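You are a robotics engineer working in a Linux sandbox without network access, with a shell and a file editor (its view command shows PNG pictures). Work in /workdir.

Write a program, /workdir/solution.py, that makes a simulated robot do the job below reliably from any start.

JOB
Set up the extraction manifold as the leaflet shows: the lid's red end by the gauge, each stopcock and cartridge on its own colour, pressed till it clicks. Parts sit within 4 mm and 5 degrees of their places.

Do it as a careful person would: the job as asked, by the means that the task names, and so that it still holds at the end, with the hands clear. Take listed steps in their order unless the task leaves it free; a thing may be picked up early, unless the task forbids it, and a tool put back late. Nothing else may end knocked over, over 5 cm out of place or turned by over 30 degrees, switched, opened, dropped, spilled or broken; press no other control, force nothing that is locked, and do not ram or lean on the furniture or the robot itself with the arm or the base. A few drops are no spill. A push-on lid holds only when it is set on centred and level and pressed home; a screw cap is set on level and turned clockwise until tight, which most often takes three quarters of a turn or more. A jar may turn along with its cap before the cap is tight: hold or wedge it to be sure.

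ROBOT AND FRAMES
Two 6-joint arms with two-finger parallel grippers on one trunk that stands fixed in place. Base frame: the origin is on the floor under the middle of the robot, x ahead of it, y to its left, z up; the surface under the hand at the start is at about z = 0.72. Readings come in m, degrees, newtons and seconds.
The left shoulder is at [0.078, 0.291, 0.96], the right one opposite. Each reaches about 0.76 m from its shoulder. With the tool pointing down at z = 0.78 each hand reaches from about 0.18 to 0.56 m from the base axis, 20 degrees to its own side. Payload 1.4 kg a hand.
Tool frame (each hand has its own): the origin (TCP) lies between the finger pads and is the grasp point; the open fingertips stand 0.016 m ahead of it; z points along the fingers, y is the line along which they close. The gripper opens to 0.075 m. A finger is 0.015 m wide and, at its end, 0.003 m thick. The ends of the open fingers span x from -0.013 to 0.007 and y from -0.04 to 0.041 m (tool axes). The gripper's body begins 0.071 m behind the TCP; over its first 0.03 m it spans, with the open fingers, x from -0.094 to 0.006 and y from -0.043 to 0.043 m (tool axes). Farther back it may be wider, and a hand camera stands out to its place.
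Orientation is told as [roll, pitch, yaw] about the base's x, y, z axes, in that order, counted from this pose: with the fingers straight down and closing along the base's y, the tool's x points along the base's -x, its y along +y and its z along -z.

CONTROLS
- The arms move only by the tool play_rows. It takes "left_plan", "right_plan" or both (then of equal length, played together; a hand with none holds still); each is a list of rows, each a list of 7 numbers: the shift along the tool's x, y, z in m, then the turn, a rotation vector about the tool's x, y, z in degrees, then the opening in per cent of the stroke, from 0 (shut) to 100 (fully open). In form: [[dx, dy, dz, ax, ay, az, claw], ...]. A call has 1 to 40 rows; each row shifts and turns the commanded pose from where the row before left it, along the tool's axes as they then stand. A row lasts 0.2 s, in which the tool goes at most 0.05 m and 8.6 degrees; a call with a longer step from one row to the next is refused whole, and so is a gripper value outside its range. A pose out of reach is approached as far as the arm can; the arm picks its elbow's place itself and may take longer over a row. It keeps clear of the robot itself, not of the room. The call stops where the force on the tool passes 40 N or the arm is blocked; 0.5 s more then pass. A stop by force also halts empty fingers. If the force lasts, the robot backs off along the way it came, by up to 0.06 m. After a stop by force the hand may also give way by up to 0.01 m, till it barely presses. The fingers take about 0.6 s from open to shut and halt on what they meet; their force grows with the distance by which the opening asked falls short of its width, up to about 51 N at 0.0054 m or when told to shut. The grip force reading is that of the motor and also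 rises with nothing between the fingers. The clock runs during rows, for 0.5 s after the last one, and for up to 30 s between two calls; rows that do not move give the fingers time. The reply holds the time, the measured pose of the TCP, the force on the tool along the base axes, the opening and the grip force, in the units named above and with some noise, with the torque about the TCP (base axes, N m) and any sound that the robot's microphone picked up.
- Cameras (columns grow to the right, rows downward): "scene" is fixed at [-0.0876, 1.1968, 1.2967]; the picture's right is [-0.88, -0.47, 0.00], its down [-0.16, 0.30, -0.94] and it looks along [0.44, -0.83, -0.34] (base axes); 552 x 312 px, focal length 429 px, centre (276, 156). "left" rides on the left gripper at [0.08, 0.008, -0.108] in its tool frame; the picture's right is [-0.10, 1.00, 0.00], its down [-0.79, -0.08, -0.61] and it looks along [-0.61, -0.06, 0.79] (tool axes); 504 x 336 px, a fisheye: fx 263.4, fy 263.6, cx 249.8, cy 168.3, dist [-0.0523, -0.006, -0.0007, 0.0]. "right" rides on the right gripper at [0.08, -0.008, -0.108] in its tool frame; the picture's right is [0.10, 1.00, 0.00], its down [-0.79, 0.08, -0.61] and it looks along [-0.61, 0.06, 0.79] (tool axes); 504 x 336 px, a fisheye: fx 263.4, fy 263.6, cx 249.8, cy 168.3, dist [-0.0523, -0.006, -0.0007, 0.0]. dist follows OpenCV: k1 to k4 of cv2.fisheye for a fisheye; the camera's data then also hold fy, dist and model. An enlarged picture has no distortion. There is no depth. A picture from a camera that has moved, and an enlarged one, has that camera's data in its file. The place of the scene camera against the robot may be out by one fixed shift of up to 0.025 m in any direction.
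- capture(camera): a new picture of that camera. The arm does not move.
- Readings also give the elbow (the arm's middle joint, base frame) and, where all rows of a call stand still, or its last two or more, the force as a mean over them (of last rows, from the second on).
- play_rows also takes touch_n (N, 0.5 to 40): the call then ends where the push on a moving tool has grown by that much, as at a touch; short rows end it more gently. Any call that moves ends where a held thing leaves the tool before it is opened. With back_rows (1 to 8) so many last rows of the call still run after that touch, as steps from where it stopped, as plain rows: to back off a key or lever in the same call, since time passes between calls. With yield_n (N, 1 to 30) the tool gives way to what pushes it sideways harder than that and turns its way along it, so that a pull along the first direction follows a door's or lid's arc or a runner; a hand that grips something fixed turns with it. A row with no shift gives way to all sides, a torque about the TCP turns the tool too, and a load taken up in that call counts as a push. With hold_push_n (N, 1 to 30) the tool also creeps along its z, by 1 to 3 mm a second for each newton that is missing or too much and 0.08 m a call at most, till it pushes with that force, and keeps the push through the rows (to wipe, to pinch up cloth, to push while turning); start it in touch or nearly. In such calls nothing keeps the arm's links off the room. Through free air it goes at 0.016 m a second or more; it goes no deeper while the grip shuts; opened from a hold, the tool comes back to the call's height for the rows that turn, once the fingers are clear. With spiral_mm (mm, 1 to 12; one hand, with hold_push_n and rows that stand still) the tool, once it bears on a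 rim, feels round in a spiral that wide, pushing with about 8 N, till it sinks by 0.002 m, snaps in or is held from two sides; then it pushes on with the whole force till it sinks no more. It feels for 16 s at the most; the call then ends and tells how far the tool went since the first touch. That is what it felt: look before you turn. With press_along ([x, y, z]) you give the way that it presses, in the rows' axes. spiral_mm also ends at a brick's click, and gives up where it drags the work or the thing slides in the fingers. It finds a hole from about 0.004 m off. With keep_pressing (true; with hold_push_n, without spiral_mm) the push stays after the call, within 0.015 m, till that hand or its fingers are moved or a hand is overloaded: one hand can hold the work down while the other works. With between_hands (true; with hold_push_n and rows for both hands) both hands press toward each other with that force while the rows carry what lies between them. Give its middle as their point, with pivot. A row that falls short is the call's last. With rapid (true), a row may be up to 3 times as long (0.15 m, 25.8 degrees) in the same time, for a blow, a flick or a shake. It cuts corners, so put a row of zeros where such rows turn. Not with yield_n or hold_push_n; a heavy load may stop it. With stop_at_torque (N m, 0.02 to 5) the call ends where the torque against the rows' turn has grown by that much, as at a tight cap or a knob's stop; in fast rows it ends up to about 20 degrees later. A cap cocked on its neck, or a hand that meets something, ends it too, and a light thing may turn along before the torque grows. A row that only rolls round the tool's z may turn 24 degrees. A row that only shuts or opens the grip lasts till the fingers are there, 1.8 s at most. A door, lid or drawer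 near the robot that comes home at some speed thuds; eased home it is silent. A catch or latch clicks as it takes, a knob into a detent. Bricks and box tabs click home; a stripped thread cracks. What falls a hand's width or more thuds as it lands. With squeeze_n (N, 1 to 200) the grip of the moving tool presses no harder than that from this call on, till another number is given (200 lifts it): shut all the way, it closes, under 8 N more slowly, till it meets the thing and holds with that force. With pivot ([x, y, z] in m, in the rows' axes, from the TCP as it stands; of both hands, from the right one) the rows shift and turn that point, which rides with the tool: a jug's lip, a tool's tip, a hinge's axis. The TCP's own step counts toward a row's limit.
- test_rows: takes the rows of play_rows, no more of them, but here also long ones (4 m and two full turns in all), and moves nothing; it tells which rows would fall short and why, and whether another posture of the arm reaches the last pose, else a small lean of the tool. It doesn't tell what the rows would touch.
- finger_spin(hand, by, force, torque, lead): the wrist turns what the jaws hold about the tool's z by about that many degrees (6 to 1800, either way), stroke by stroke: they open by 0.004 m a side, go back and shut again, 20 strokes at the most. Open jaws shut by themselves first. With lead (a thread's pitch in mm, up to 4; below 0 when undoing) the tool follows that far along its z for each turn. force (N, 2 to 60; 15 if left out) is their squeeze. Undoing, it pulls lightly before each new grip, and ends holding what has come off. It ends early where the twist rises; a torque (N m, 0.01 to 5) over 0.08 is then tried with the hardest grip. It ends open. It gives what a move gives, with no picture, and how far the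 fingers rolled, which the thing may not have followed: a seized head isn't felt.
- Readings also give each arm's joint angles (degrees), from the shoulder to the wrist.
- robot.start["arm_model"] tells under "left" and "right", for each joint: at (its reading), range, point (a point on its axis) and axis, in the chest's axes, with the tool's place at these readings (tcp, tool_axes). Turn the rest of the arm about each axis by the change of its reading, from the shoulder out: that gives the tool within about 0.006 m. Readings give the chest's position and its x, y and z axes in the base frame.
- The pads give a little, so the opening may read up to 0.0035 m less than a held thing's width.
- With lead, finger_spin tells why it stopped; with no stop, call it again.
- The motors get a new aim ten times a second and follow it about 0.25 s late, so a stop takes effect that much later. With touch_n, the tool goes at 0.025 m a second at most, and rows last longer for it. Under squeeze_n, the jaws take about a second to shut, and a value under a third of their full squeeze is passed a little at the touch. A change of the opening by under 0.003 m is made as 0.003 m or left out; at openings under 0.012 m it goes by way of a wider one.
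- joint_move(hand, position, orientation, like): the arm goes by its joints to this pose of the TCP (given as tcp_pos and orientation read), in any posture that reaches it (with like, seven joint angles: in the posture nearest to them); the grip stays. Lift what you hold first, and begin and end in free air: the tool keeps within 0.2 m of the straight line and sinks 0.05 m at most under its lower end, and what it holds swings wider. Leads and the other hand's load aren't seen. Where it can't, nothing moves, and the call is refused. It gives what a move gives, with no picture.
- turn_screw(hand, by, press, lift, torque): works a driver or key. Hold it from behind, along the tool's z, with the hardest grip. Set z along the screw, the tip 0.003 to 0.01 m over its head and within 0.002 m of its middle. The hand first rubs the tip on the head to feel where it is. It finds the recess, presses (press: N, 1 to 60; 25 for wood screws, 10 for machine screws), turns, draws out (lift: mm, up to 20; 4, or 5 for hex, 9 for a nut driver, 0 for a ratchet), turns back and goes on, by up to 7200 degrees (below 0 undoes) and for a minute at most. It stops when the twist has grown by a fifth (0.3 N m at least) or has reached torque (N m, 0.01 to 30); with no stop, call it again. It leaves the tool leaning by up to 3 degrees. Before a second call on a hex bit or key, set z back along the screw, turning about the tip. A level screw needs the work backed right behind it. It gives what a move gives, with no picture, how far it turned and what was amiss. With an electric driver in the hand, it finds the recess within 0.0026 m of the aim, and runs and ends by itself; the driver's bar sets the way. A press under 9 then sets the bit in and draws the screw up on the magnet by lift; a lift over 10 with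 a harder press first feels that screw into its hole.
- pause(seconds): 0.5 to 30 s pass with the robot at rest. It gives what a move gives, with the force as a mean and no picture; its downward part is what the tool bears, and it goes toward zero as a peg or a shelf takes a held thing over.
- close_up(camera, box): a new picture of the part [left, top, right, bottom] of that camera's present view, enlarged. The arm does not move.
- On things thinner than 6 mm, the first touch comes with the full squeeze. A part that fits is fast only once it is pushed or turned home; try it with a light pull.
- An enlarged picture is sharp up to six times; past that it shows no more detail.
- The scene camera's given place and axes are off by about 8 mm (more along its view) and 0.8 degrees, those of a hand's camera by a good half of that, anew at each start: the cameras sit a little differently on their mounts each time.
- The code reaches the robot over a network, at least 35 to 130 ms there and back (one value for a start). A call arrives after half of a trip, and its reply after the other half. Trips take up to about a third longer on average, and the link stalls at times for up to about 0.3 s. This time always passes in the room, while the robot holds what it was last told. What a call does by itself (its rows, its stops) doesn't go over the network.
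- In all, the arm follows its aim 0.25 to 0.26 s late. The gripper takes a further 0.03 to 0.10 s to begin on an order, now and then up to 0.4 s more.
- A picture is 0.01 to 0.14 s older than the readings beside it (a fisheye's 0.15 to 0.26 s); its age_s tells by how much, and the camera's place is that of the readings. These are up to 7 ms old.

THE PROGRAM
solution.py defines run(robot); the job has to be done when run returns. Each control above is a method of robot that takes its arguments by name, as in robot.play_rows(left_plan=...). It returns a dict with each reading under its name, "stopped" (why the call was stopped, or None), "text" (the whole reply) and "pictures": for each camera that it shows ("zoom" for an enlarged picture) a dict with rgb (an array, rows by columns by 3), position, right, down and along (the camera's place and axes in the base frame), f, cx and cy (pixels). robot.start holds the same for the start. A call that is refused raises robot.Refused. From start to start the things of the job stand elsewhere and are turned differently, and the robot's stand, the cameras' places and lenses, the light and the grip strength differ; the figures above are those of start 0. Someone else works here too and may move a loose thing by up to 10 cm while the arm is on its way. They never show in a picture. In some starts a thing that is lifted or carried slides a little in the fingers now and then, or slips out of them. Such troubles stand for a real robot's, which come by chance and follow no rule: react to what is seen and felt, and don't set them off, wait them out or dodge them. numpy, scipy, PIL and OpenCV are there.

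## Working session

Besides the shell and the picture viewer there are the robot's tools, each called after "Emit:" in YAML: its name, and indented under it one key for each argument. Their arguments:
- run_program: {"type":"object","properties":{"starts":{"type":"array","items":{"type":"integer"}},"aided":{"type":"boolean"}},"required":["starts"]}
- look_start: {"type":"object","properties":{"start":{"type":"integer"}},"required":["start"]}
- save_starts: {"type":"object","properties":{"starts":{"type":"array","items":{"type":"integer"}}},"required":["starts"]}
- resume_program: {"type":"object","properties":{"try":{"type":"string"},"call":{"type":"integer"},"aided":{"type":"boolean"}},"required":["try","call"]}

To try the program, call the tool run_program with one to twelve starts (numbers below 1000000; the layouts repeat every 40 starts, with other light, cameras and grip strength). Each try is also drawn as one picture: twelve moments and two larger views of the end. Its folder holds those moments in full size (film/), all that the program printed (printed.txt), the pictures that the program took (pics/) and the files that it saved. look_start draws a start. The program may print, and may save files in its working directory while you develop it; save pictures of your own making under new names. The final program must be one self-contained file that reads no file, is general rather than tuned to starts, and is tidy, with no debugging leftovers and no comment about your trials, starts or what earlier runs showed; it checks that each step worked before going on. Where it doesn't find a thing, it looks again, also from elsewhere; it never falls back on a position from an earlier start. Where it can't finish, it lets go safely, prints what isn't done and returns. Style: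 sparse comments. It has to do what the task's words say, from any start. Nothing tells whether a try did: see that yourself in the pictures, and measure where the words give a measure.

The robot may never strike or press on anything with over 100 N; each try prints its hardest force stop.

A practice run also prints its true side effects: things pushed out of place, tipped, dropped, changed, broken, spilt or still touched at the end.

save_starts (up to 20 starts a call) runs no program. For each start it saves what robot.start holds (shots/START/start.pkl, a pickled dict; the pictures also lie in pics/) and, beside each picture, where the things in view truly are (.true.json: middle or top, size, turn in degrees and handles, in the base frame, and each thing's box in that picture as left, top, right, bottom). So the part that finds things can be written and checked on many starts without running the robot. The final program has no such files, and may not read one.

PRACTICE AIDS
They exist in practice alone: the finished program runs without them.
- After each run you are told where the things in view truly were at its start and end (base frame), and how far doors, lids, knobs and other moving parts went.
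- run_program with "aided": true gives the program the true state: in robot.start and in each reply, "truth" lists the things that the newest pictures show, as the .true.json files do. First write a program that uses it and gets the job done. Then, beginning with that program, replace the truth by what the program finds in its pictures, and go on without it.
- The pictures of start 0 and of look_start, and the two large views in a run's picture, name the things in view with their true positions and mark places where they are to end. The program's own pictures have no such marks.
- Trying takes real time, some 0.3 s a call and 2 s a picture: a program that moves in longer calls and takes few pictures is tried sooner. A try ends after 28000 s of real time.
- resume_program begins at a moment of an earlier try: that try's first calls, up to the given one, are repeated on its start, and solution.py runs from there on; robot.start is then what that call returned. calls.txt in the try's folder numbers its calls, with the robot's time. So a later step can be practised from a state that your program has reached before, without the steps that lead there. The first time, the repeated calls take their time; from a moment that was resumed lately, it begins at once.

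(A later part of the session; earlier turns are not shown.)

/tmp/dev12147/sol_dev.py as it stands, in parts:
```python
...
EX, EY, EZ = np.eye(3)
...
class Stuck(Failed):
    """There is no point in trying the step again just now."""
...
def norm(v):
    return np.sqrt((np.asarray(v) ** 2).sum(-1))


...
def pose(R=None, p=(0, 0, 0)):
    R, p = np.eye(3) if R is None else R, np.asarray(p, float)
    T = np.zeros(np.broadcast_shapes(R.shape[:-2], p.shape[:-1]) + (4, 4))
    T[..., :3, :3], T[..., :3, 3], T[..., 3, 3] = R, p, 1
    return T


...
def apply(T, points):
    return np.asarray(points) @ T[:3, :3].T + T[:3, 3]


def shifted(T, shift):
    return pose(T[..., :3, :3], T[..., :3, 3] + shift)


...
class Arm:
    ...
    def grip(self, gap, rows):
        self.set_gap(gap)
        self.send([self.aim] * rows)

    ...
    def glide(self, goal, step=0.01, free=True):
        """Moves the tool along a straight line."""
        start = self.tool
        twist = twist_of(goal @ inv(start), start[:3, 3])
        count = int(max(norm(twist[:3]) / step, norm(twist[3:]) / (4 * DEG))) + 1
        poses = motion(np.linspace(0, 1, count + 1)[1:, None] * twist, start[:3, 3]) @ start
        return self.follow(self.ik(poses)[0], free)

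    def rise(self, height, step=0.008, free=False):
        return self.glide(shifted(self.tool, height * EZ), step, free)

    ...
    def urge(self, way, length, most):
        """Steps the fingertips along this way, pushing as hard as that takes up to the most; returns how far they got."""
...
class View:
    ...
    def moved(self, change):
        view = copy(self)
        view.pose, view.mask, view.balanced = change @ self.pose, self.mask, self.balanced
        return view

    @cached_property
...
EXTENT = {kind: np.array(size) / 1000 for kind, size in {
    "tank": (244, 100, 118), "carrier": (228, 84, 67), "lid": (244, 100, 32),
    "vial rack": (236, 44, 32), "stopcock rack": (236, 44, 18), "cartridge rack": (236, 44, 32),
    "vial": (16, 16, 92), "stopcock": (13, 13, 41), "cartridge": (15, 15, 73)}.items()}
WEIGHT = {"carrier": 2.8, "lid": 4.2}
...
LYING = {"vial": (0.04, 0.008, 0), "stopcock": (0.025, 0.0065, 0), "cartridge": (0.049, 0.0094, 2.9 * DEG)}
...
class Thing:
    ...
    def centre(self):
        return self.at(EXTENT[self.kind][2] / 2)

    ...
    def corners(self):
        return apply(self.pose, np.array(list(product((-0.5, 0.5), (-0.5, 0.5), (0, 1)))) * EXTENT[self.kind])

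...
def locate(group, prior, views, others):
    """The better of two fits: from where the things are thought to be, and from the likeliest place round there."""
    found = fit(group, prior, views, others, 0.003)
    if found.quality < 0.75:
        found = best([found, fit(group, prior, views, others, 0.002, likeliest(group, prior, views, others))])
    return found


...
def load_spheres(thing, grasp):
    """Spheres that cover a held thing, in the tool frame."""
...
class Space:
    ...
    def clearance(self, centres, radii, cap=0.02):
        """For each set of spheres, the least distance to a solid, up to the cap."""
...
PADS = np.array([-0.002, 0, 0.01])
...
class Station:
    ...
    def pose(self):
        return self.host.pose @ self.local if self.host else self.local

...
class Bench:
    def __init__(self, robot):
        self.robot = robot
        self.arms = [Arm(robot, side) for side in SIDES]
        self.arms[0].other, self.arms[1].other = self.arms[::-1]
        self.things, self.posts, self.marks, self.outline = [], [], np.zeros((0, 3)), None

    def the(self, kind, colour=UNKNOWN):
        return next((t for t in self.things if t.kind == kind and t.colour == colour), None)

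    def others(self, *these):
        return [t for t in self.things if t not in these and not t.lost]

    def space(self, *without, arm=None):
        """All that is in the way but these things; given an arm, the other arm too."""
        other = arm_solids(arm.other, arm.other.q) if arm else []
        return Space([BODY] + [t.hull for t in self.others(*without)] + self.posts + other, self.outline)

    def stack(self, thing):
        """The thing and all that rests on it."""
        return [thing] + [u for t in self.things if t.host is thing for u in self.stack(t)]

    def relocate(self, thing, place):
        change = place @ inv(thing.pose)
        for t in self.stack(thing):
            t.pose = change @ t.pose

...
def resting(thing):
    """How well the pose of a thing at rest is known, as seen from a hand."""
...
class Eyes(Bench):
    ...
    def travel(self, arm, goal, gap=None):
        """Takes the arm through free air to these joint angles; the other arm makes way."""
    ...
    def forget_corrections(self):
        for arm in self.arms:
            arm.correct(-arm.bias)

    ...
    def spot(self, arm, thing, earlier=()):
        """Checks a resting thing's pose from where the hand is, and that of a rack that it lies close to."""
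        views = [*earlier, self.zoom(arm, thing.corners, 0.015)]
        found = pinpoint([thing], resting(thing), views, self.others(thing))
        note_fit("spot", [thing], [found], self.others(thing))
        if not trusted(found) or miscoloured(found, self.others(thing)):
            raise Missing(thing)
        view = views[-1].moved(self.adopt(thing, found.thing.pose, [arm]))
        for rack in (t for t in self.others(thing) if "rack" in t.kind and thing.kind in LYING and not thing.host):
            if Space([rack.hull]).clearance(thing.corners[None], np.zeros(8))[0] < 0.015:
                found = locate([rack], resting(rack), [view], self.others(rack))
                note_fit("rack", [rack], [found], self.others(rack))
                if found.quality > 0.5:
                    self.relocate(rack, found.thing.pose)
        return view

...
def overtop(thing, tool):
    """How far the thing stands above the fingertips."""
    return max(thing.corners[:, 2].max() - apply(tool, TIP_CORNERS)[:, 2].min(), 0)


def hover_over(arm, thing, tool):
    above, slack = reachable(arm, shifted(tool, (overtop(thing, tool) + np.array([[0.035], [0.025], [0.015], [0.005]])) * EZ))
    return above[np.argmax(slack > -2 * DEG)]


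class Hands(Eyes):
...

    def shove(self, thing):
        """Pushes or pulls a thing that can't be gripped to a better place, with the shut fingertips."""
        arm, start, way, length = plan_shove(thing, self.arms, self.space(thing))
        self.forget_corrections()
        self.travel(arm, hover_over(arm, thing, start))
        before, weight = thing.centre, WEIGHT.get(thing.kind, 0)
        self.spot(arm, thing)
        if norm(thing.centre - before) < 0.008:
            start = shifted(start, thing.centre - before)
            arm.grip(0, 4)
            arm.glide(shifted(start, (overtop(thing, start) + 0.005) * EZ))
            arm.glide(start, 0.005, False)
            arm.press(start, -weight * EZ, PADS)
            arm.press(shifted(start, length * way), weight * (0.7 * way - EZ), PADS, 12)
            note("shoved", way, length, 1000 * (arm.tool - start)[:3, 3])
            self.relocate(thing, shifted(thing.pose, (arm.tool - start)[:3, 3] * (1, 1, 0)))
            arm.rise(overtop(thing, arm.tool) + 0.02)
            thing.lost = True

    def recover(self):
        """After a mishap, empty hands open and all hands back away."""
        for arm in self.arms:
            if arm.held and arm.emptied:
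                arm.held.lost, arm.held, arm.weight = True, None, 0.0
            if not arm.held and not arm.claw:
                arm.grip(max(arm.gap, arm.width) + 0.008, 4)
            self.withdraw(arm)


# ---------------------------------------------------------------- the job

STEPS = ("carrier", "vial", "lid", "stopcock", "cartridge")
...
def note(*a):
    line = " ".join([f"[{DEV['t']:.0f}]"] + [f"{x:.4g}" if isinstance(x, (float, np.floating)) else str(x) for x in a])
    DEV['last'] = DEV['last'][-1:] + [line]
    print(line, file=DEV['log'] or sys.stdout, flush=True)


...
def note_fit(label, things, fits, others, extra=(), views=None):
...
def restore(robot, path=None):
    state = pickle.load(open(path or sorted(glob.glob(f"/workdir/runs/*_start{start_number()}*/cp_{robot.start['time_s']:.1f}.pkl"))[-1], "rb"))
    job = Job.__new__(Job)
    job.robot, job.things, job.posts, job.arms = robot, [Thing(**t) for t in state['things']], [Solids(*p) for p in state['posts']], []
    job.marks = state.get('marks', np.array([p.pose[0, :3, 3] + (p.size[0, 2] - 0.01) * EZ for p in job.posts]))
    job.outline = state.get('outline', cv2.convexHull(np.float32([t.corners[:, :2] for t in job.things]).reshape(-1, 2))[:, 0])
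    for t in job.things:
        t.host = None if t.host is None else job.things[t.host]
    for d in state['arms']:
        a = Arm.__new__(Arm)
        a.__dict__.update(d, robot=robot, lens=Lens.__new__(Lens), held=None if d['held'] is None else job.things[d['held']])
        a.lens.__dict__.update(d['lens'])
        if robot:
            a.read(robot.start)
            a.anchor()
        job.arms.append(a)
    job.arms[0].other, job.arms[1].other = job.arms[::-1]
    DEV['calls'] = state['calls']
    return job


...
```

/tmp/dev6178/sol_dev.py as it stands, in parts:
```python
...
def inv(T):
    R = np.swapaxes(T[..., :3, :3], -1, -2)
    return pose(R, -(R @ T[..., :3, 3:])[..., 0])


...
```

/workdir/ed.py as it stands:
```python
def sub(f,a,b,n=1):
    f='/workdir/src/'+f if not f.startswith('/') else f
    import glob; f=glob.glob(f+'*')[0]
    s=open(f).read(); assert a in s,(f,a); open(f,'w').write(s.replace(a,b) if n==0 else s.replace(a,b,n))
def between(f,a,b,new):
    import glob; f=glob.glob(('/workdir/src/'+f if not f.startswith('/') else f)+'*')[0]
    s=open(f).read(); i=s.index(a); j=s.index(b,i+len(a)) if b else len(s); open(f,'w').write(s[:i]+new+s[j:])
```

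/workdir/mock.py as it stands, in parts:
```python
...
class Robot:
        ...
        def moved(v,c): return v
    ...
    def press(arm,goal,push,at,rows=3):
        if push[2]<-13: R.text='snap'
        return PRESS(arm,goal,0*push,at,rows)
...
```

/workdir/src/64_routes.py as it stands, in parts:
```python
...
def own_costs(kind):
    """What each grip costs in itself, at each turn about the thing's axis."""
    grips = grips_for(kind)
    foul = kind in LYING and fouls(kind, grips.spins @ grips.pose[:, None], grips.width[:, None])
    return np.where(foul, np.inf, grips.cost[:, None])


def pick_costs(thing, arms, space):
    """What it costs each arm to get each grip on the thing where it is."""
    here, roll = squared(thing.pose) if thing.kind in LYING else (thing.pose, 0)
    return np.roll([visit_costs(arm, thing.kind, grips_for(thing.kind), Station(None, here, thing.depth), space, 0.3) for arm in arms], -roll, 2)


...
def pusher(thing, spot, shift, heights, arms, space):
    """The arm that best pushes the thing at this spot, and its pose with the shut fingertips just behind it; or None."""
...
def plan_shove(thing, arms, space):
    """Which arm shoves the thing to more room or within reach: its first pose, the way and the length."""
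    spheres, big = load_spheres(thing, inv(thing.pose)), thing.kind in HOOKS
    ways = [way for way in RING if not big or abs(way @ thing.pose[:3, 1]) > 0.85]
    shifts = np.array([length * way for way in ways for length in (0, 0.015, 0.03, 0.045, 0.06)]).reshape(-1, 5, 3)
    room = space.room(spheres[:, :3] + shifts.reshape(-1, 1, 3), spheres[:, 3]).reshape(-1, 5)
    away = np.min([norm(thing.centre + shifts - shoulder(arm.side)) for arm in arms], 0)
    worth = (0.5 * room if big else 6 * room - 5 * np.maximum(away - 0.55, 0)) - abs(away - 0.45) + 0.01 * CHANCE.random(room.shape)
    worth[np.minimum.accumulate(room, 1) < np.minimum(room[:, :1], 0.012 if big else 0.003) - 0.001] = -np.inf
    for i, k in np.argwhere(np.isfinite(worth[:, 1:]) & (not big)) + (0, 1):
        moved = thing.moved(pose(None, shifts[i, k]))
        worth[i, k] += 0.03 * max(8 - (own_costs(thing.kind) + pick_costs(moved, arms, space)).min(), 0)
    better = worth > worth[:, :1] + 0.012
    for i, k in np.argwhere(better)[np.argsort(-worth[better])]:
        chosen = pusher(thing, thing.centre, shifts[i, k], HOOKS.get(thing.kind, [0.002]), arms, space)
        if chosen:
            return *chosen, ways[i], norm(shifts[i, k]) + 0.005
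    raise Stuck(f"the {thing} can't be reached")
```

```bash
cd /workdir && PYTHONPATH=/workdir python3 - <<'E'
from ed import *
sub('64',"""            return *chosen, ways[i], norm(shifts[i, k]) + 0.005
    raise Stuck(f"the {thing} can't be reached")""","""            return thing, *chosen, ways[i], norm(shifts[i, k]) + 0.005
    return None


def plan_rack_shove(rack, part, arms, space, rest):
    \"\"\"Likewise for a rack that hems a part in; the rest is the space without the rack and the part.\"\"\"
    spheres, choices = load_spheres(rack, inv(rack.pose)), []
    for local in EX, -EX, EY, -EY:
        way = rack.pose[:3, :3] @ local
        room = space.room(spheres[:, :3] + np.outer((0, 0.015, 0.03), way)[:, None], spheres[:, 3])
        after = Space([rest.solids, rack.moved(pose(None, 0.025 * way)).hull])
        cost = (own_costs(part.kind) + pick_costs(part, arms, after)).min()
        if cost < 8 and room.min() > min(room[0], 0) - 0.001:
            chosen = pusher(rack, apply(rack.pose, local * (0.012 - EXTENT[rack.kind] / 2)), 0.04 * way, [0.008], arms, space)
            choices += [(cost, rack, *chosen, way, 0.032)] if chosen else []
    return min(choices, key=lambda choice: choice[0])[1:] if choices else None""")
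sub('64','''"""Which arm shoves the thing to more room or within reach: its first pose, the way and the length."""''','''"""The thing, which arm shoves it to more room or within reach, its first pose, the way and the length; or None."""''')
between('75',"    def shove(self","    def recover",'''    def shove(self, thing):
        """Pushes a thing that can't be gripped to a better place with the shut fingertips, or else a rack a little aside."""
        plan = plan_shove(thing, self.arms, self.space(thing))
        for rack in self.racks_by(thing, 0.04):
            if not plan and rack not in self.shoved:
                stack = self.stack(rack)
                plan = plan_rack_shove(rack, thing, self.arms, self.space(*stack), self.space(thing, *stack))
        if not plan:
            raise Stuck(f"the {thing} can't be reached")
        thing, arm, start, way, length = plan
        self.forget_corrections()
        self.travel(arm, hover_over(arm, max(self.stack(thing), key=lambda t: t.centre[2]), start))
        before, weight = thing.centre, WEIGHT.get(thing.kind, 0)
        self.spot(arm, thing)
        if norm(thing.centre - before) < 0.008:
            start = shifted(start, thing.centre - before)
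            arm.grip(0, 4)
            arm.glide(shifted(start, (overtop(thing, start) + 0.005) * EZ))
            arm.glide(start, 0.005, False)
            arm.press(start, -weight * EZ, PADS)
            if "rack" in thing.kind:
                self.shoved += (thing,)
                arm.urge(way, length, 9)
            else:
                arm.press(shifted(start, length * way), weight * (0.7 * way - EZ), PADS, 12)
            note("shoved", thing, way, length, 1000 * (arm.tool - start)[:3, 3])
            self.relocate(thing, shifted(thing.pose, (arm.tool - start)[:3, 3] * (1, 1, 0)))
            arm.rise(overtop(thing, arm.tool) + 0.02)
            thing.lost = True

''')
sub('70',"    def stack(self","""    def racks_by(self, thing, within):
        \"\"\"The racks that a part on the bench lies this close to.\"\"\"
        racks = [t for t in self.others(thing) if "rack" in t.kind and thing.kind in LYING and not thing.host]
        return [t for t in racks if Space([t.hull]).clearance(thing.corners[None], np.zeros(8), 0.1)[0] < within]

    def stack(self""")
sub('70',"self.things, self.posts, self.marks, self.outline = [], [], np.zeros((0, 3)), None","self.things, self.posts, self.shoved, self.marks, self.outline = [], [], [], np.zeros((0, 3)), None")
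sub('75',"self.shoved += (thing,)","self.shoved.append(thing)")
sub('90',"    job.marks = state.get","    job.shoved = []\n    job.marks = state.get")
between('72',"        for rack in (t for t in self.others(thing) if \"rack\" in t.kind and thing.kind in LYING","        return view\n","""        for rack in self.racks_by(thing, 0.015):
            found = locate([rack], resting(rack), [view], self.others(rack))
            note_fit("rack", [rack], [found], self.others(rack))
            if found.quality > 0.5:
                self.relocate(rack, found.thing.pose)
""")
E
cat > t109.py <<'E'
from dev import *
cp=sorted(glob.glob(f'runs/022_start15/cp_*.pkl'),key=lambda s:float(s.split('_')[-1][:-4]))
J=restore(None,cp[-1])
t=J.the('cartridge',2); sp=J.space(t); p0=t.pose; r=J.the('cartridge rack')
for k in range(2):
    print([str(x) for x in J.racks_by(t,0.04)])
    p=plan_rack_shove(r,t,J.arms,J.space(r),J.space(t,r)); print(p and (p[1].side,p[2][:3,2:].T,p[3]))
    p=plan_shove(t,J.arms,sp)
    if p: t.pose=shifted(t.pose,p[3]*(p[4]-0.005))
E
python3 t109.py; cat mock.py | head -80; cat t51.py
```

```text
['cartridge rack']
('right', array([[ 0.25,  0.43, -0.87],
       [ 0.58,  0.06,  0.74]]), array([-0.47, -0.88,  0.  ]))
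['cartridge rack']
None
# kinematic stand-in for the robot: checks logic and planning only
from dev import *
import sol_dev as M
class Robot:
    class Refused(Exception): pass
    def __init__(s,job):
        s.job=job; s.T={a.side:a.aim_pose.copy() for a in job.arms}; s.t=0; s.pics=0; s.calls=0; s.gap={k:.075 for k in SIDES}; s.text=''
        s.q={a.side:a.motor.copy() for a in job.arms}; s.rng=np.random.default_rng(0)
    def reply(s):
        r={'stopped':None,'text':s.text,'time_s':s.t}; s.text=''
        for k,q in s.q.items():
            r[k+'_joint angles']=np.insert(q,2,0)/DEG; r[k+'_tcp_pos']=fk(k,q)[:3,3]; r[k+'_finger_gap']=s.gap[k]; r[k+'_ft_force']=np.zeros(3)
        return r
    def play_rows(s,left_plan=None,right_plan=None,**k):
        for a,p in zip(s.job.arms,(left_plan,right_plan)):
            if p:
                assert len(p)<=40
                for r in p:
                    assert norm(r[:3])<=.05 and norm(r[3:6])<=8.6
                    s.T[a.side]=s.T[a.side]@pose(rot(np.array(r[3:6])*DEG),r[:3])
                    aim=ik(a.side,s.T[a.side])[0]; q=s.q[a.side]
                    aim=aim-(a.weight*a.jacobian(q,a.tip)[2]/STIFFNESS if a.weight else 0)
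                    F=DRAG+DRAG_PER_NM*abs(gravity_torque(a.side,q))
                    s.q[a.side]=np.where(abs(aim-q)>F+.02*DEG,aim-np.sign(aim-q)*(F-s.rng.random(6)*SCATTER[0]),q)
                    q=s.q[a.side]; low=lambda:apply(a.fk(q+a.wind(q,a.way)),TIP_CORNERS)[:,2].min()-TABLE+.0005
                    if low()<0: q[1]-=low()/a.jacobian(q,PADS)[2,1]
                if abs(ik(a.side,s.T[a.side])[0]-a.aim).max()>.01 and len(p)<40: M.note('TROUBLE',f'DESYNC {a.side} {(a.aim/DEG).round()} {(ik(a.side,s.T[a.side])[0]/DEG).round()}')
                s.gap[a.side]=p[-1][6]*.00075 or a.width; n=len(p)
        s.t+=.2*n+.6; s.calls+=1; return s.reply()
def job_for(s,quiet=True):
    B=bench(s); J=Job.__new__(Job); J.__dict__.update(B.__dict__)
    for a,q in zip(J.arms,(SURVEY[-1],SURVEY[0])): a.motor=q.copy(); a.aim=q.copy(); a.aim_pose=fk(a.side,q); a.gap=.075; a.adrift=False
    R=J.robot=Robot(J)
    for a in J.arms: a.robot=R
    class V:
        def __init__(v,arm): v.arm=arm; v.pose=np.eye(4)
        def moved(v,c): return v
    def zoom(arm,*a): R.pics+=1; return V(arm)
    J.zoom=zoom
    M.fit_all=lambda groups,priors,views,*a,**k: [Fit(replace(g[0]),np.eye(4),[np.ones(100)],views) for g in groups]; M.best_roll=lambda t,*a:t
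    M.note_lid=M.note_fit=M.note_checkpoint=M.note_nudge=lambda *a:None
    M.note_reply=lambda r,p:M.DEV.update(t=r['time_s'])
    def search(thing,holes=()): thing.lost=False; M.note('SEARCH')
    J.search=search
    def press(arm,goal,push,at,rows=3):
        if push[2]<-13: R.text='snap'
        return PRESS(arm,goal,0*push,at,rows)
    M.Arm.press=press
    M.Arm.urge=lambda arm,way,length,most: URGE(arm,way,0.006,most)*0
    if quiet: M.note=lambda *a:None
    return J
PRESS=Arm.press; URGE=Arm.urge
if __name__=='__main__':
    J=job_for(int(sys.argv[1]),False)
    [J.place(J.members(k)[3:4] or J.members(k)) for k in STEPS]; print(J.robot.pics,J.robot.calls,time.process_time())
from mock import *
for s in map(int,sys.argv[1:]):
    J=job_for(s); out=[]; t0=time.process_time()
    def nt(*a):
        n=len(out)
        if a[0]=='==': out.append(' |'+''.join(w[0] for w in str(a[1]).split()))
        if a[0]=='leg': out.append(f" {a[1][0]}{a[2]:.0f}t{a[4]:.0f}")
        if a[0]=='seat' and a[1]>5: out.append(f" SEAT{a[1]:.0f}")
        if a[0]=='press' and a[1]==7: out.append(f"P{a[2]:.0f}")
        if a[0]=='shoved': out.append(f" SHOVE{a[2]*1000:.0f}")
        if a[0]=='STUCK': out.append("?")
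        if a[0]=='TROUBLE' and out.count(f" [{a[1]}]")<2: out.append(f" [{a[1]}]")
    M.note=nt
    try:
        for k in STEPS: J.place(J.members(k))
        J.park()
    except Failed as e: out.append(f" FAILED {e}")
    print(s,f"t{J.robot.t:.0f} pics{J.robot.pics} cpu{time.process_time()-t0:.0f}",''.join(out)[:900],flush=True)
```

```bash
cd /workdir && wc -l src/* && cat build.py && cat exp/w.py && cat src/80_job.py
```

```text
   211 src/10_base.py
   301 src/20_arm.py
   220 src/30_view.py
   147 src/35_shapes.py
    50 src/36_models.py
   257 src/40_fit.py
   178 src/50_find.py
   172 src/60_space.py
   173 src/62_grips.py
   156 src/64_routes.py
   140 src/70_bench.py
   307 src/72_eyes.py
   358 src/75_hands.py
   163 src/80_job.py
   151 src/90_dev.py
  2984 total
import sys,glob,re
files=sorted(glob.glob('/workdir/src/[0-8]*.py'))
src='\n\n'.join(open(f).read().rstrip('\n')+'\n' for f in files)
if sys.argv[1]=='final':
    src=re.sub(r'(?m)^\s*note(_\w+)?\(.*\)\n','',src)
else:
    src+='\n\n'+open('/workdir/src/90_dev.py').read()+'\n\n'+open(f'/workdir/exp/{sys.argv[1]}.py').read()
compile(src,'solution.py','exec'); open('/workdir/solution.py','w').write(src); print(len(src.splitlines()),'lines')
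whole_run = run
plain_move = Job.move


def capped_move(job, thing, shoves, limit):
    DEV['limit'] = min(DEV['t'] + (420 if thing.kind in SIGNS else 300), 2000)
    try:
        return plain_move(job, thing, shoves, limit)
    except TimeoutError:
        print("CAP", thing, round(DEV['t']))
        note("CAP", thing)
        if DEV['t'] > 2000 or thing.kind in SIGNS:
            raise
        DEV['limit'] = DEV['t'] + 100
        job.let_go()
        return True
    finally:
        DEV['limit'] = 2100


Job.move = capped_move


def run(robot):
    def steps(job):
        for kind in STEPS:
            try:
                job.place([t for t in job.members(kind) if not t.fast and (kind != "cartridge" or job.the("stopcock", t.colour).fast)])
            except Failed as e:
                print("FAILED", e)
                if kind in SIGNS:
                    break
        job.park()
        print("DONE", round(DEV['t']))
    dev_run(robot, steps)
# ---------------------------------------------------------------- the job

STEPS = ("carrier", "vial", "lid", "stopcock", "cartridge")
FLOOR = 0.009


class Job(Hands):
    def need(self, kind, colour=UNKNOWN):
        """The thing as it is known; one that hasn't been seen yet counts as lost."""
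        if not self.the(kind, colour):
            self.things.append(Thing(kind, flat(0.45, 0, TABLE, 0), colour, lost=True))
        return self.the(kind, colour)

    def found(self, kind):
        if self.need(kind).lost:
            self.search(self.the(kind))
        return self.the(kind)

    def vacant(self, stations, thing):
        return [s for s in stations if all(norm(t.at() - s.pose[:3, 3]) > 0.012 for t in self.others(thing) if t.kind in LYING)]

    def port(self, colour):
        return Station(self.the("lid"), flat(row(0.035)[colour], 0, 0.023, 0), 0.009, 1)

    def stops(self, thing):
        """Handy places to set the thing down for a new grip: its rack's holes, its port, or across the tank's rim."""
        rack = self.the(thing.kind + " rack")
        if thing.kind == "lid":
            return [Station(self.the("tank"), flat(x, 0, 0.118, yaw * DEG), 0, 0.5)
                    for x in (-0.05, 0, 0.05) for yaw in range(0, 360, 15) if 25 < yaw % 180 < 155]
        holes = [Station(rack, flat(x, 0, SEAT[thing.kind], 0), SUNK[thing.kind], 1) for x in row(0.04) if rack and not rack.lost]
        return self.vacant(holes, thing) + ([self.port(thing.colour)] if thing.kind == "stopcock" else [])

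    def spots(self, thing):
        return self.stops(thing) + free_spots(thing, self.space(thing), 36)

    def refuges(self, thing, cost=0.0):
        """Where to leave a thing that can't go to its goal; at worst on its end, to fall over."""
        spots = [replace(s, cost=s.cost + cost) for s in self.spots(thing)]
        return spots + [Station(None, pose(None, s.pose[:3, 3]), 0, cost + 30) for s in spots if not s.upright]

    def plan(self, thing, goals, whim, limit):
        legs = []
        for relays in self.stops, self.spots:
            if not legs or legs[0].cost > 10 + whim:
                legs += filter(None, [route(thing, goals, lambda: relays(thing), self.arms, self.space(thing), whim, limit)])
        if not legs:
            raise Stuck(f"the {thing} can't be reached")
        return legs[-1]

    def holder(self, thing):
        return next((arm for arm in self.arms if arm.held is thing), None)

    def carry(self, thing, goals, mishaps, whim, limit):
        """One leg of the thing's way. After a mishap with the thing in hand, it is tried again or set down in turn."""
        aims, cost = goals if mishaps % 2 else [], 10
        if not self.holder(thing):
            leg = self.pick(thing, lambda: self.plan(thing, goals, whim, limit))
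            aims, cost = goals if leg.station in goals else [leg.station], leg.cost + 6
        self.put(self.holder(thing), aims + self.refuges(thing, cost))

    def catch_up(self, thing, goals):
        """Finds the thing again, and whatever else has to be known to move it."""
        for host in [t for t in self.things if t.lost and t.kind in SIGNS and t is not thing]:
            with suppress(Stuck):
                self.search(host)
            for t in self.stack(host):
                t.lost = False
        if thing.lost:
            self.search(thing, goals + self.stops(thing))

    def move(self, thing, shoves, limit):
        """Takes the thing to its place, in as many legs as it takes; tells whether it got there.

        Where all its grips cost more than the limit it is shoved first, so many times at most."""
        note("==", thing, shoves, limit)
        goals, mishaps, troubled, stuck = self.goals(thing), 0, False, False
        for count in range(10 + 2 * shoves):
            try:
                if troubled:
                    self.recover()
                troubled = False
                self.catch_up(thing, goals)
                if any(goal.holds(thing) for goal in goals):
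                    thing.fast |= thing.kind in WEIGHT
                    note_checkpoint(self, thing)
                    return True
                if stuck:
                    self.shove(thing)
                    shoves, stuck = shoves - 1, False
                else:
                    self.carry(thing, goals, mishaps, 0.6 * max(mishaps, count - 3), limit)
            except Stuck as trouble:
                note("STUCK", trouble)
                if stuck or not shoves or thing.lost:
                    break
                stuck = True
            except (Failed, self.robot.Refused) as trouble:
                note("TROUBLE", trouble, thing.centre)
                mishaps, troubled, stuck = mishaps + 1, True, False
        self.let_go()
        return any(goal.holds(thing) for goal in goals)

    def let_go(self):
        """Sets down whatever is still held; at worst right where it is."""
        for last in False, False, True:
            with suppress(Failed, self.robot.Refused):
                self.recover()
                for arm in self.arms:
                    if arm.held and last:
                        thing, arm.held = arm.held, None
                        arm.rise(TABLE + 0.002 - thing.corners[:, 2].min())
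                        thing.lost, arm.weight = True, 0.0
                        self.recover()
                    elif arm.held:
                        self.put(arm, self.refuges(arm.held))

    # -- the leaflet's steps

    def goals(self, thing):
        if thing.kind == "carrier":
            return [Station(self.found("tank"), flat(0, 0, FLOOR + drop, yaw), 0.118 - FLOOR - drop, 100 * drop, drop=drop)
                    for drop in (0, 0.01, 0.02, 0.03) for yaw in (0, math.pi)]
        if thing.kind == "vial":
            return self.vacant([Station(self.the("carrier"), flat(x, 0, 0.004, 0), 0.063) for x in row(0.035)], thing)[:2]
        if thing.kind == "lid":
            return [Station(self.the("tank"), flat(0, 0, LID_SEAT, 0), 0.009)]
        if thing.kind == "stopcock":
            port = replace(self.port(thing.colour), cost=0, clicks=True)
            return [replace(port, free_turn=False), replace(port, cost=12)]
        return [Station(self.the("stopcock", thing.colour), flat(0, 0, 0.032, 0), 0.009, clicks=True)]

    def members(self, kind):
        if kind == "vial":
            self.found("vial rack")
            return [t for t in self.things if t.kind == "vial"]
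        return [self.need(kind, colour) for colour in (range(6) if kind in PARTS else [UNKNOWN])]

    def place(self, things):
        """Brings all these things to their places, the easy ones first."""
        for shoves, daring in (0, 1), (0, 1), (4, 1.3), (3, 99):
            things = [t for t in things if not self.move(t, shoves, daring * (5 if t.kind in LYING else 2.2))]
        if things:
            raise Failed("not in place: " + ", ".join(map(str, things)))

    def park(self):
        self.let_go()
        for arm in self.arms:
            with suppress(Failed, self.robot.Refused):
                self.travel(arm, RETREATS[1], STROKE)


def run(robot):
    job, steps = Job(robot), list(STEPS)
    try:
        job.survey()
        while steps:
            job.place(job.members(steps[0]))
            steps.pop(0)
        print("The manifold is set up.")
    except (Failed, robot.Refused) as trouble:
        print(f"Stopped ({trouble}). Steps not done: {', '.join(steps)}.")
    job.park()
```

```bash
cd /workdir && cat src/75_hands.py
```

```text
# ---------------------------------------------------------------- picking and putting

HOVER = 0.014
# How far off a thing's lower end may be and still go in.
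PLAY = {"vial": 0.0014, "stopcock": 0.001, "cartridge": 0.002}
PECKS = [np.zeros(3)] * 2 + [radius * heading(angle * DEG) for radius, angles in ((1.3, (0, 180, 60, 240, 120, 300)), (2.5, (30, 210, 90, 270)))
                             for angle in angles]
# The lid may be set on with one long side lower than the other.
ROLLS = pose(turn(0, np.array([0, -4, 4, -8, 8]) * DEG))
# How the carrier is tilted into a corner of the tank: shift, roll and pitch, push.
TILTING = [((-0.008, -0.008, 0), (8, 3), (0, 0, -2)),
           ((0, -0.008, 0), (8, 3), (3.5, 0, -2)),
           ((0, -0.008, -0.005), (8, 0), (2.5, 0, -2)),
           ((0, 0, -0.005), (8, 0), (1.4, 3, -2)),
           ((0, 0, -0.016), (0, 0), (1, 1.4, -4))]


def overtop(thing, tool):
    """How far the thing stands above the fingertips."""
    return max(thing.corners[:, 2].max() - apply(tool, TIP_CORNERS)[:, 2].min(), 0)


def hover_over(arm, thing, tool):
    above, slack = reachable(arm, shifted(tool, (overtop(thing, tool) + np.array([[0.035], [0.025], [0.015], [0.005]])) * EZ))
    return above[np.argmax(slack > -2 * DEG)]


class Hands(Eyes):
    def best_gap(self, arm, thing, tool, width):
        """The opening that leaves the fingers most room on both their sides."""
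        gaps = opening(thing.kind, width, thing.upright) + np.arange(0, 0.013, 0.002)
        room = self.space(thing).clearance(*arm_spheres(arm, np.tile(arm.ik(tool)[0], (len(gaps), 1)), gaps))
        return gaps[np.minimum(room, (gaps - gaps[0]) / 2 + 0.001).argmax()]

    # -- picking

    def look_at(self, arm, thing, leg, earlier=()):
        """Spots the thing; a round one that turns out to be rolled is still taken from the same side."""
        before, view = thing.pose, self.spot(arm, thing, earlier)
        spin = spin_between(before, thing.pose) if thing.kind in LYING else 0
        leg.grasp = flat(0, 0, 0, -spin) @ leg.grasp
        return view, abs(spin)

    def approach(self, thing, plan):
        """Brings a hand over the thing for the grip that plan() gives, and has it look from there."""
        def cost():
            grips = Grips(leg.grasp[None], np.array([leg.width]), 0, SPINS[:1])
            return visit_costs(arm, thing.kind, grips, Station(None, thing.pose, thing.depth), self.space(thing), 0, 1).min()

        view = None
        for count in range(4):
            leg, spin = plan(), 0
            arm, goal = leg.arm, thing.pose @ leg.grasp
            note_leg(leg)
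            hover, planned = hover_over(arm, thing, goal), cost()
            fresh = view and view.arm is arm and span(arm.q, hover) < 0.08
            if not fresh:
                self.forget_corrections()
            self.travel(arm, hover, self.best_gap(arm, thing, goal, leg.width))
            if not fresh:
                view, spin = self.look_at(arm, thing, leg)
            change = twist_of(thing.pose @ leg.grasp @ inv(goal), goal[:3, 3])
            if norm(change[:3]) < 0.005 and norm(change[3:]) < 8 * DEG and (count or spin < 15 * DEG) and cost() <= planned + 1.5:
                return leg, view
        raise Failed(f"the {thing} keeps moving")

    def pick(self, thing, plan):
        leg, view = self.approach(thing, plan)
        arm, goal = leg.arm, thing.pose @ leg.grasp
        arm.glide(shifted(goal, (overtop(thing, goal) + 0.005) * EZ))
        self.look_at(arm, thing, leg, [view])
        goal = thing.pose @ leg.grasp
        height = apply(goal, PADS)[2]
        arm.take_aim(shifted(goal, (apply(arm.tool, PADS)[2] - height) * EZ), PADS, 0.0012, 2 * DEG, 3)
        arm.rise(height + 0.003 - apply(arm.tool, PADS)[2], 0.006)
        arm.take_aim(goal, PADS, 0.0015, 2.5 * DEG, 2)
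        if thing.upright:
            arm.dip(PADS, height)
            arm.settle(PADS, height)
        else:
            arm.dip(PADS, height - apply(goal, TIP_CORNERS)[:, 2].min() + thing.corners[:, 2].min() - 0.0025)
        if apply(arm.tool, PADS)[2] > height + 0.009:
            for rack in (t for t in self.others(thing) if "rack" in t.kind):
                rack.lost = Space([rack.hull]).clearance(apply(arm.tool, PADS)[None, None], np.zeros(1), 0.06)[0] < 0.05
            raise Failed("the fingers landed on something")
        # The pads square the thing up, but leave it as it lay along them.
        miss = twist_of(inv(arm.tool) @ goal, PADS) * (1, 0, 1, 0, 1, 0)
        arm.width, arm.clicked = leg.width, False
        arm.grip(0, 6)
        note("shut", arm.gap, 1000 * miss[:3], miss[4] / DEG)
        if arm.emptied or arm.gap > leg.width + 0.003:
            raise Failed(f"the fingers did not close on the {thing}")
        lift, thing.host, thing.depth, thing.fast = thing.depth + 0.02, None, 0.0, False
        arm.hold(thing, arm.tool @ motion(miss, PADS) @ inv(leg.grasp))
        arm.weight = WEIGHT.get(thing.kind, 0.0)
        arm.rise(lift + 0.003 * arm.weight)
        self.check_hold(arm)
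        return leg

    # -- putting

    def best_seat(self, arm, stations):
        """The station, turned if it may be, that suits the grip best."""
        thing, space, least, chosen = arm.held, self.space(arm.held), np.inf, None
        for station in sorted(stations, key=lambda s: np.min(s.cost)):
            if np.min(station.cost) < least:
                spins = SPINS if thing.kind in LYING and station.free_turn else SPINS[:1]
                spins = ROLLS if thing.kind == "lid" and station.depth else spins
                grips = Grips(arm.grasp[None], np.array([arm.width]), 0, spins)
                costs = station.cost + visit_costs(arm, thing.kind, grips, station, space, 0.3, 1)[0] + 16 * abs(spins[:, 2, 1])
                if costs.min() < least:
                    least, chosen = costs.min(), replace(station, local=station.local @ spins[costs.argmin()])
        if not chosen:
            raise Failed(f"the {thing} can't be set down with this grip")
        note("seat", least, chosen.host, yaw_of(chosen.local) / DEG, chosen.drop)
        return chosen

    def post_helper(self, arm, station):
        """The other hand looks at the opening from the side."""
        aside = unit(arm.tool[:3, 1] * (1, 1, 0))
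        return self.watch([arm.other], station.mouth + 0.004 * EZ,
                          lambda way: abs(unit(way * (1, 1, 0)) @ aside) - 1.5 * norm(way) - 1.5 * abs(unit(way)[:, 2] - 0.55))

    def put(self, arm, stations):
        thing, helper = arm.held, None
        self.forget_corrections()

        def hover():
            return arm.above(arm.tool_for(station, station.depth), arm.tip, HOVER + 0.002 * arm.weight)

        for _ in range(3):
            station = self.best_seat(arm, stations)
            self.travel(arm, hover())
            if station.depth:
                helper = self.post_helper(arm, station)
                self.sight(arm, helper, thing, station)
            if span(arm.q, hover()) < 0.025:
                break
        if station.depth and thing.kind == "lid":
            self.set_lid_on(arm, station)
            return
        if station.depth:
            (self.tilt_in if thing.kind == "carrier" else self.enter)(arm, helper, station)
        self.lower(arm, station)
        if station.clicks and not arm.clicked:
            self.click(arm, station)
        self.release(arm, station)
        if station.depth and not thing.fast:
            self.check_seat(arm, helper, thing, station)

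    def enter(self, arm, helper, station):
        """Dips the held thing's end into its opening; where it lands on the rim, looks and aims anew."""
        thing, play = arm.held, PLAY[arm.held.kind]
        for count, peck in enumerate(PECKS):
            if count:
                for height in 0.01, 0.014:
                    if (thing.at() - station.mouth)[2] < 0.005:
                        arm.dip(arm.tip, station.mouth[2] + height)
                self.sight(arm, helper, thing, station)
            goal = shifted(arm.tool_for(station, station.depth), play * peck)
            if arm.take_aim(goal, arm.tip, 0.4 * play, 1.3 * DEG) > 2.5 * play:
                self.sight(arm, helper, thing, station)
                arm.take_aim(shifted(arm.tool_for(station, station.depth), play * peck), arm.tip, 0.4 * play, 1.3 * DEG)
            arm.dip(arm.tip, station.mouth[2] - 0.0045)
            note("dipped", 1000 * (thing.at() - station.mouth))
            deeper = shifted(arm.tool, max(station.mouth[2] - 0.011 - thing.at()[2], -0.008) * EZ)
            arm.press(deeper, -(5 if thing.kind in PARTS else 0.5) * EZ, arm.tip)
            miss = thing.at() - station.mouth
            note("PECK", thing.kind, station.host.kind, count, 1000 * miss)
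            if arm.clicked or miss[2] < -0.004 and norm(miss[:2]) < 0.006:
                return
        raise Failed(f"the {thing} did not go in")

    def set_lid_on(self, arm, station):
        lid = arm.held
        arm.take_aim(arm.tool_for(station, station.depth), arm.tip, 0.0008, 0.5 * DEG)
        arm.dip(arm.tip, station.pose[2, 3] - 0.006)
        note("lowered", 1000 * (lid.at() - station.pose[:3, 3]))
        self.release(arm, station)
        self.spot_lid(arm, lid)
        self.ease_home(lid)

    def tilt_in(self, arm, helper, station):
        """Sets one corner of the carrier into the tank, slides it against the walls there and levels it."""
        thing = arm.held

        def tool(corner, shift, tilt):
            frame, level = station.pose[:3, :3], arm.tool_for(station, station.depth)
            lean = frame @ (-corner[1] * tilt[0], corner[0] * tilt[1], 0) * DEG
            return shifted(turned(level, lean, station.mouth), frame @ (corner * shift))

        def ease(corner):
            slack = reachable(arm, np.array([tool(corner, shift, tilt) for shift, tilt, _ in TILTING]))[1]
            return min(slack.min(), 3 * DEG) + DEG * CHANCE.random()

        for count, corner in enumerate(sorted(np.array(list(product((1, -1), (1, -1), [1]))), key=ease)[:0:-1]):
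            if count:
                arm.rise(station.mouth[2] + 0.016 - thing.at()[2], 0.005)
                arm.glide(arm.tool_for(station, station.depth + 0.016), 0.005)
                self.sight(arm, helper, thing, station)
            first = tool(corner, *TILTING[0][:2])
            arm.glide(shifted(first, 0.02 * EZ), 0.005)
            arm.take_aim(first, arm.tip, 0.0015, 0.8 * DEG, 3)
            arm.dip(arm.tip, station.mouth[2] + 0.002)
            for shift, tilt, force in TILTING:
                arm.press(tool(corner, shift, tilt), station.pose[:3, :3] @ (corner * force), arm.tip, 4)
                note("tilting", corner[:2], *twist_of(inv(station.pose) @ shifted(thing.pose, -station.depth * EZ), np.zeros(3)).reshape(2, 3) * [[1000], [1 / DEG]])
            arm.press(arm.tool_for(station, station.depth - 0.03), -2 * EZ, arm.tip, 4)
            self.check_hold(arm)
            note("sunk", 1000 * (thing.corners[::2, 2] - station.mouth[2]))
            if thing.corners[::2, 2].max() < station.mouth[2] - 0.014:
                return
        raise Failed(f"the {thing} did not go in")

    def lower(self, arm, station):
        """Lowers the held thing till it rests, or to where it is to be let fall."""
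        thing = arm.held
        for peck in PECKS[1:8]:
            lean = cross(peck, EZ) * 1.7 * DEG
            goal = turned(arm.tool_for(station, 0), lean, station.pose[:3, 3] + 0.05 * EZ)
            if thing.at()[2] - station.pose[2, 3] > 0.004:
                arm.glide(goal, 0.007, False)
            if station.clicks:
                return
            if not station.drop:
                arm.press(goal, -(3 + arm.weight) * EZ, arm.tip, 2)
            note("lowered", 1000 * (thing.at() - station.pose[:3, 3]))
            if thing.at()[2] - station.pose[2, 3] < (0.01 if station.drop else 0.005) or not station.depth:
                return
            arm.rise(0.009)
        raise Failed(f"the {thing} did not go right down")

    def click(self, arm, station):
        """Presses ever harder till the thing clicks."""
        with suppress(Failed):
            for force in 8, 14, 18, 23, 28:
                stopped = arm.press(arm.tool_for(station, 0), -force * EZ, arm.tip)
                miss = arm.held.at() - station.pose[:3, 3]
                note("press", force, hardest_push(arm, arm.q), 1000 * miss, stopped)
                if arm.clicked or "force" in (stopped or "") or norm(miss[:2]) > 0.008 or miss[2] < -0.012:
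                    break
        if not arm.clicked:
            raise Failed(f"the {arm.held} did not click")

    def release(self, arm, station):
        thing, arm.held, arm.weight = arm.held, None, 0.0
        slip = (thing.kind in SIGNS) * (thing.at() - station.seat[:3, 3]) * (1, 1, 0)
        thing.pose, thing.fast = shifted(station.seat, slip), arm.clicked
        thing.host, thing.depth = station.host, station.depth + station.drop
        if thing.kind in LYING:
            arm.press(arm.tool_for(station, 0), -1.5 * EZ, arm.tip, 2, keen=0)
        elif not station.drop:
            arm.follow([arm.q], False)
        arm.grip(self.best_gap(arm, thing, arm.tool, arm.width), 4)
        arm.rise(overtop(thing, arm.tool) + 0.012)

    def check_seat(self, arm, helper, thing, station):
        place = self.sight(arm, helper, thing, station)
        if place is None:
            thing.host = thing.host if thing.kind in WEIGHT else None
            raise Missing(thing)
        miss = twist_of(inv(thing.pose) @ place, np.zeros(3))
        note("SEATED", thing, 1000 * miss[:3], miss[3:] / DEG)
        if thing.kind not in LYING or not station.holds(replace(thing, pose=place)):
            thing.pose = place

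    def lid_miss(self, lid):
        """How the lid is shifted and turned from lying level in the tank."""
        return twist_of(inv(flat(*lid.host.at(LID_SEAT), yaw_of(lid.host.pose))) @ lid.pose, np.zeros(3))

    def seat_lid(self, lid):
        tank = lid.host
        self.relocate(lid, flat(*lid.at()[:2], TABLE + LID_SEAT, yaw_of(lid.pose)))
        level = flat(*lid.at()[:2], TABLE, yaw_of(lid.pose))
        self.relocate(lid, tank.pose @ inv(level) @ lid.pose)
        self.relocate(tank, level)
        lid.fast = True

    def ease_home(self, lid):
        """Pushes the lid along and across, toward its low side or the middle, till it lies level and goes no farther."""
        axis, stops = 0, 0
        for count in range(7):
            off = self.lid_miss(lid)
            high_side = off[:2] + (-0.12 * off[4], 0.15 * off[3])
            way = -math.copysign(1, high_side[axis]) * heading(yaw_of(lid.pose) + axis * math.pi / 2)
            stopped = self.nudge_lid(lid, way, abs(off[axis]) + 0.015, 5 + count / 2)
            axis, stops = (1 - axis, stops + 1) if stopped else (axis, 0)
            off = self.lid_miss(lid)
            note("LID", stopped, 1000 * off[:3], off[3:] / DEG)
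            if stops >= 2 and norm(off[:3]) < 0.018 and abs(off[3]) < 3.2 * DEG and abs(off[4]) < (0.9 + 0.15 * count) * DEG:
                self.seat_lid(lid)
                return
        raise Failed("the lid did not drop in")

    def nudge_lid(self, lid, way, length, force):
        """Pushes the lid by its bar; tells whether it came to a stop within this length."""
        spot = lid.centre + 0.094 * lid.pose[:3, 0] * round(-way @ lid.pose[:3, 0]) - 0.004 * way
        chosen = pusher(lid, spot, 0.035 * way, [0.0205], self.arms, self.space(lid))
        if not chosen:
            raise Failed("the lid can't be pushed home")
        arm, start = chosen[0], shifted(chosen[1], -0.003 * way - lid.centre)
        self.forget_corrections()
        self.travel(arm, hover_over(arm, lid, shifted(start, lid.centre)))
        arm.grip(0, 4)
        self.spot_lid(arm, lid)
        start = shifted(start, lid.centre)
        arm.glide(shifted(start, 0.02 * EZ))
        arm.take_aim(start, PADS, 0.0015, 3 * DEG, 2)
        arm.dip(PADS, apply(start, PADS)[2])
        arm.settle(PADS, apply(start, PADS)[2])
        steps = np.arange(0, 0.05, 0.001)
        touch = Space([lid.hull]).clearance(*arm_spheres(arm, arm.ik(shifted(start, steps[:, None] * way))[0], 0)) < 0
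        note("push", arm.side, way @ lid.pose[:3, :3], "tool z", start[:3, 2] @ lid.pose[:3, :3], "x", start[:3, 0] @ lid.pose[:3, :3], "gap", touch.argmax(), arm.q / DEG)
        gone = arm.urge(way, steps[touch.argmax()] + length, force) - steps[touch.argmax()]
        self.relocate(lid, shifted(lid.pose, max(gone - 0.005, 0) * way))
        arm.glide(start, 0.005, False)
        arm.rise(0.035)
        self.spot_lid(arm, lid)
        return gone < length

    def shove(self, thing):
        """Pushes a thing that can't be gripped to a better place with the shut fingertips, or else a rack a little aside."""
        plan = plan_shove(thing, self.arms, self.space(thing))
        for rack in self.racks_by(thing, 0.04):
            if not plan and rack not in self.shoved:
                stack = self.stack(rack)
                plan = plan_rack_shove(rack, thing, self.arms, self.space(*stack), self.space(thing, *stack))
        if not plan:
            raise Stuck(f"the {thing} can't be reached")
        thing, arm, start, way, length = plan
        self.forget_corrections()
        self.travel(arm, hover_over(arm, max(self.stack(thing), key=lambda t: t.centre[2]), start))
        before, weight = thing.centre, WEIGHT.get(thing.kind, 0)
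        self.spot(arm, thing)
        if norm(thing.centre - before) < 0.008:
            start = shifted(start, thing.centre - before)
            arm.grip(0, 4)
            arm.glide(shifted(start, (overtop(thing, start) + 0.005) * EZ))
            arm.glide(start, 0.005, False)
            arm.press(start, -weight * EZ, PADS)
            if "rack" in thing.kind:
                self.shoved.append(thing)
                arm.urge(way, length, 9)
            else:
                arm.press(shifted(start, length * way), weight * (0.7 * way - EZ), PADS, 12)
            note("shoved", thing, way, length, 1000 * (arm.tool - start)[:3, 3])
            self.relocate(thing, shifted(thing.pose, (arm.tool - start)[:3, 3] * (1, 1, 0)))
            arm.rise(overtop(thing, arm.tool) + 0.02)
            thing.lost = True

    def recover(self):
        """After a mishap, empty hands open and all hands back away."""
        for arm in self.arms:
            if arm.held and arm.emptied:
                arm.held.lost, arm.held, arm.weight = True, None, 0.0
            if not arm.held and not arm.claw:
                arm.grip(max(arm.gap, arm.width) + 0.008, 4)
            self.withdraw(arm)
```

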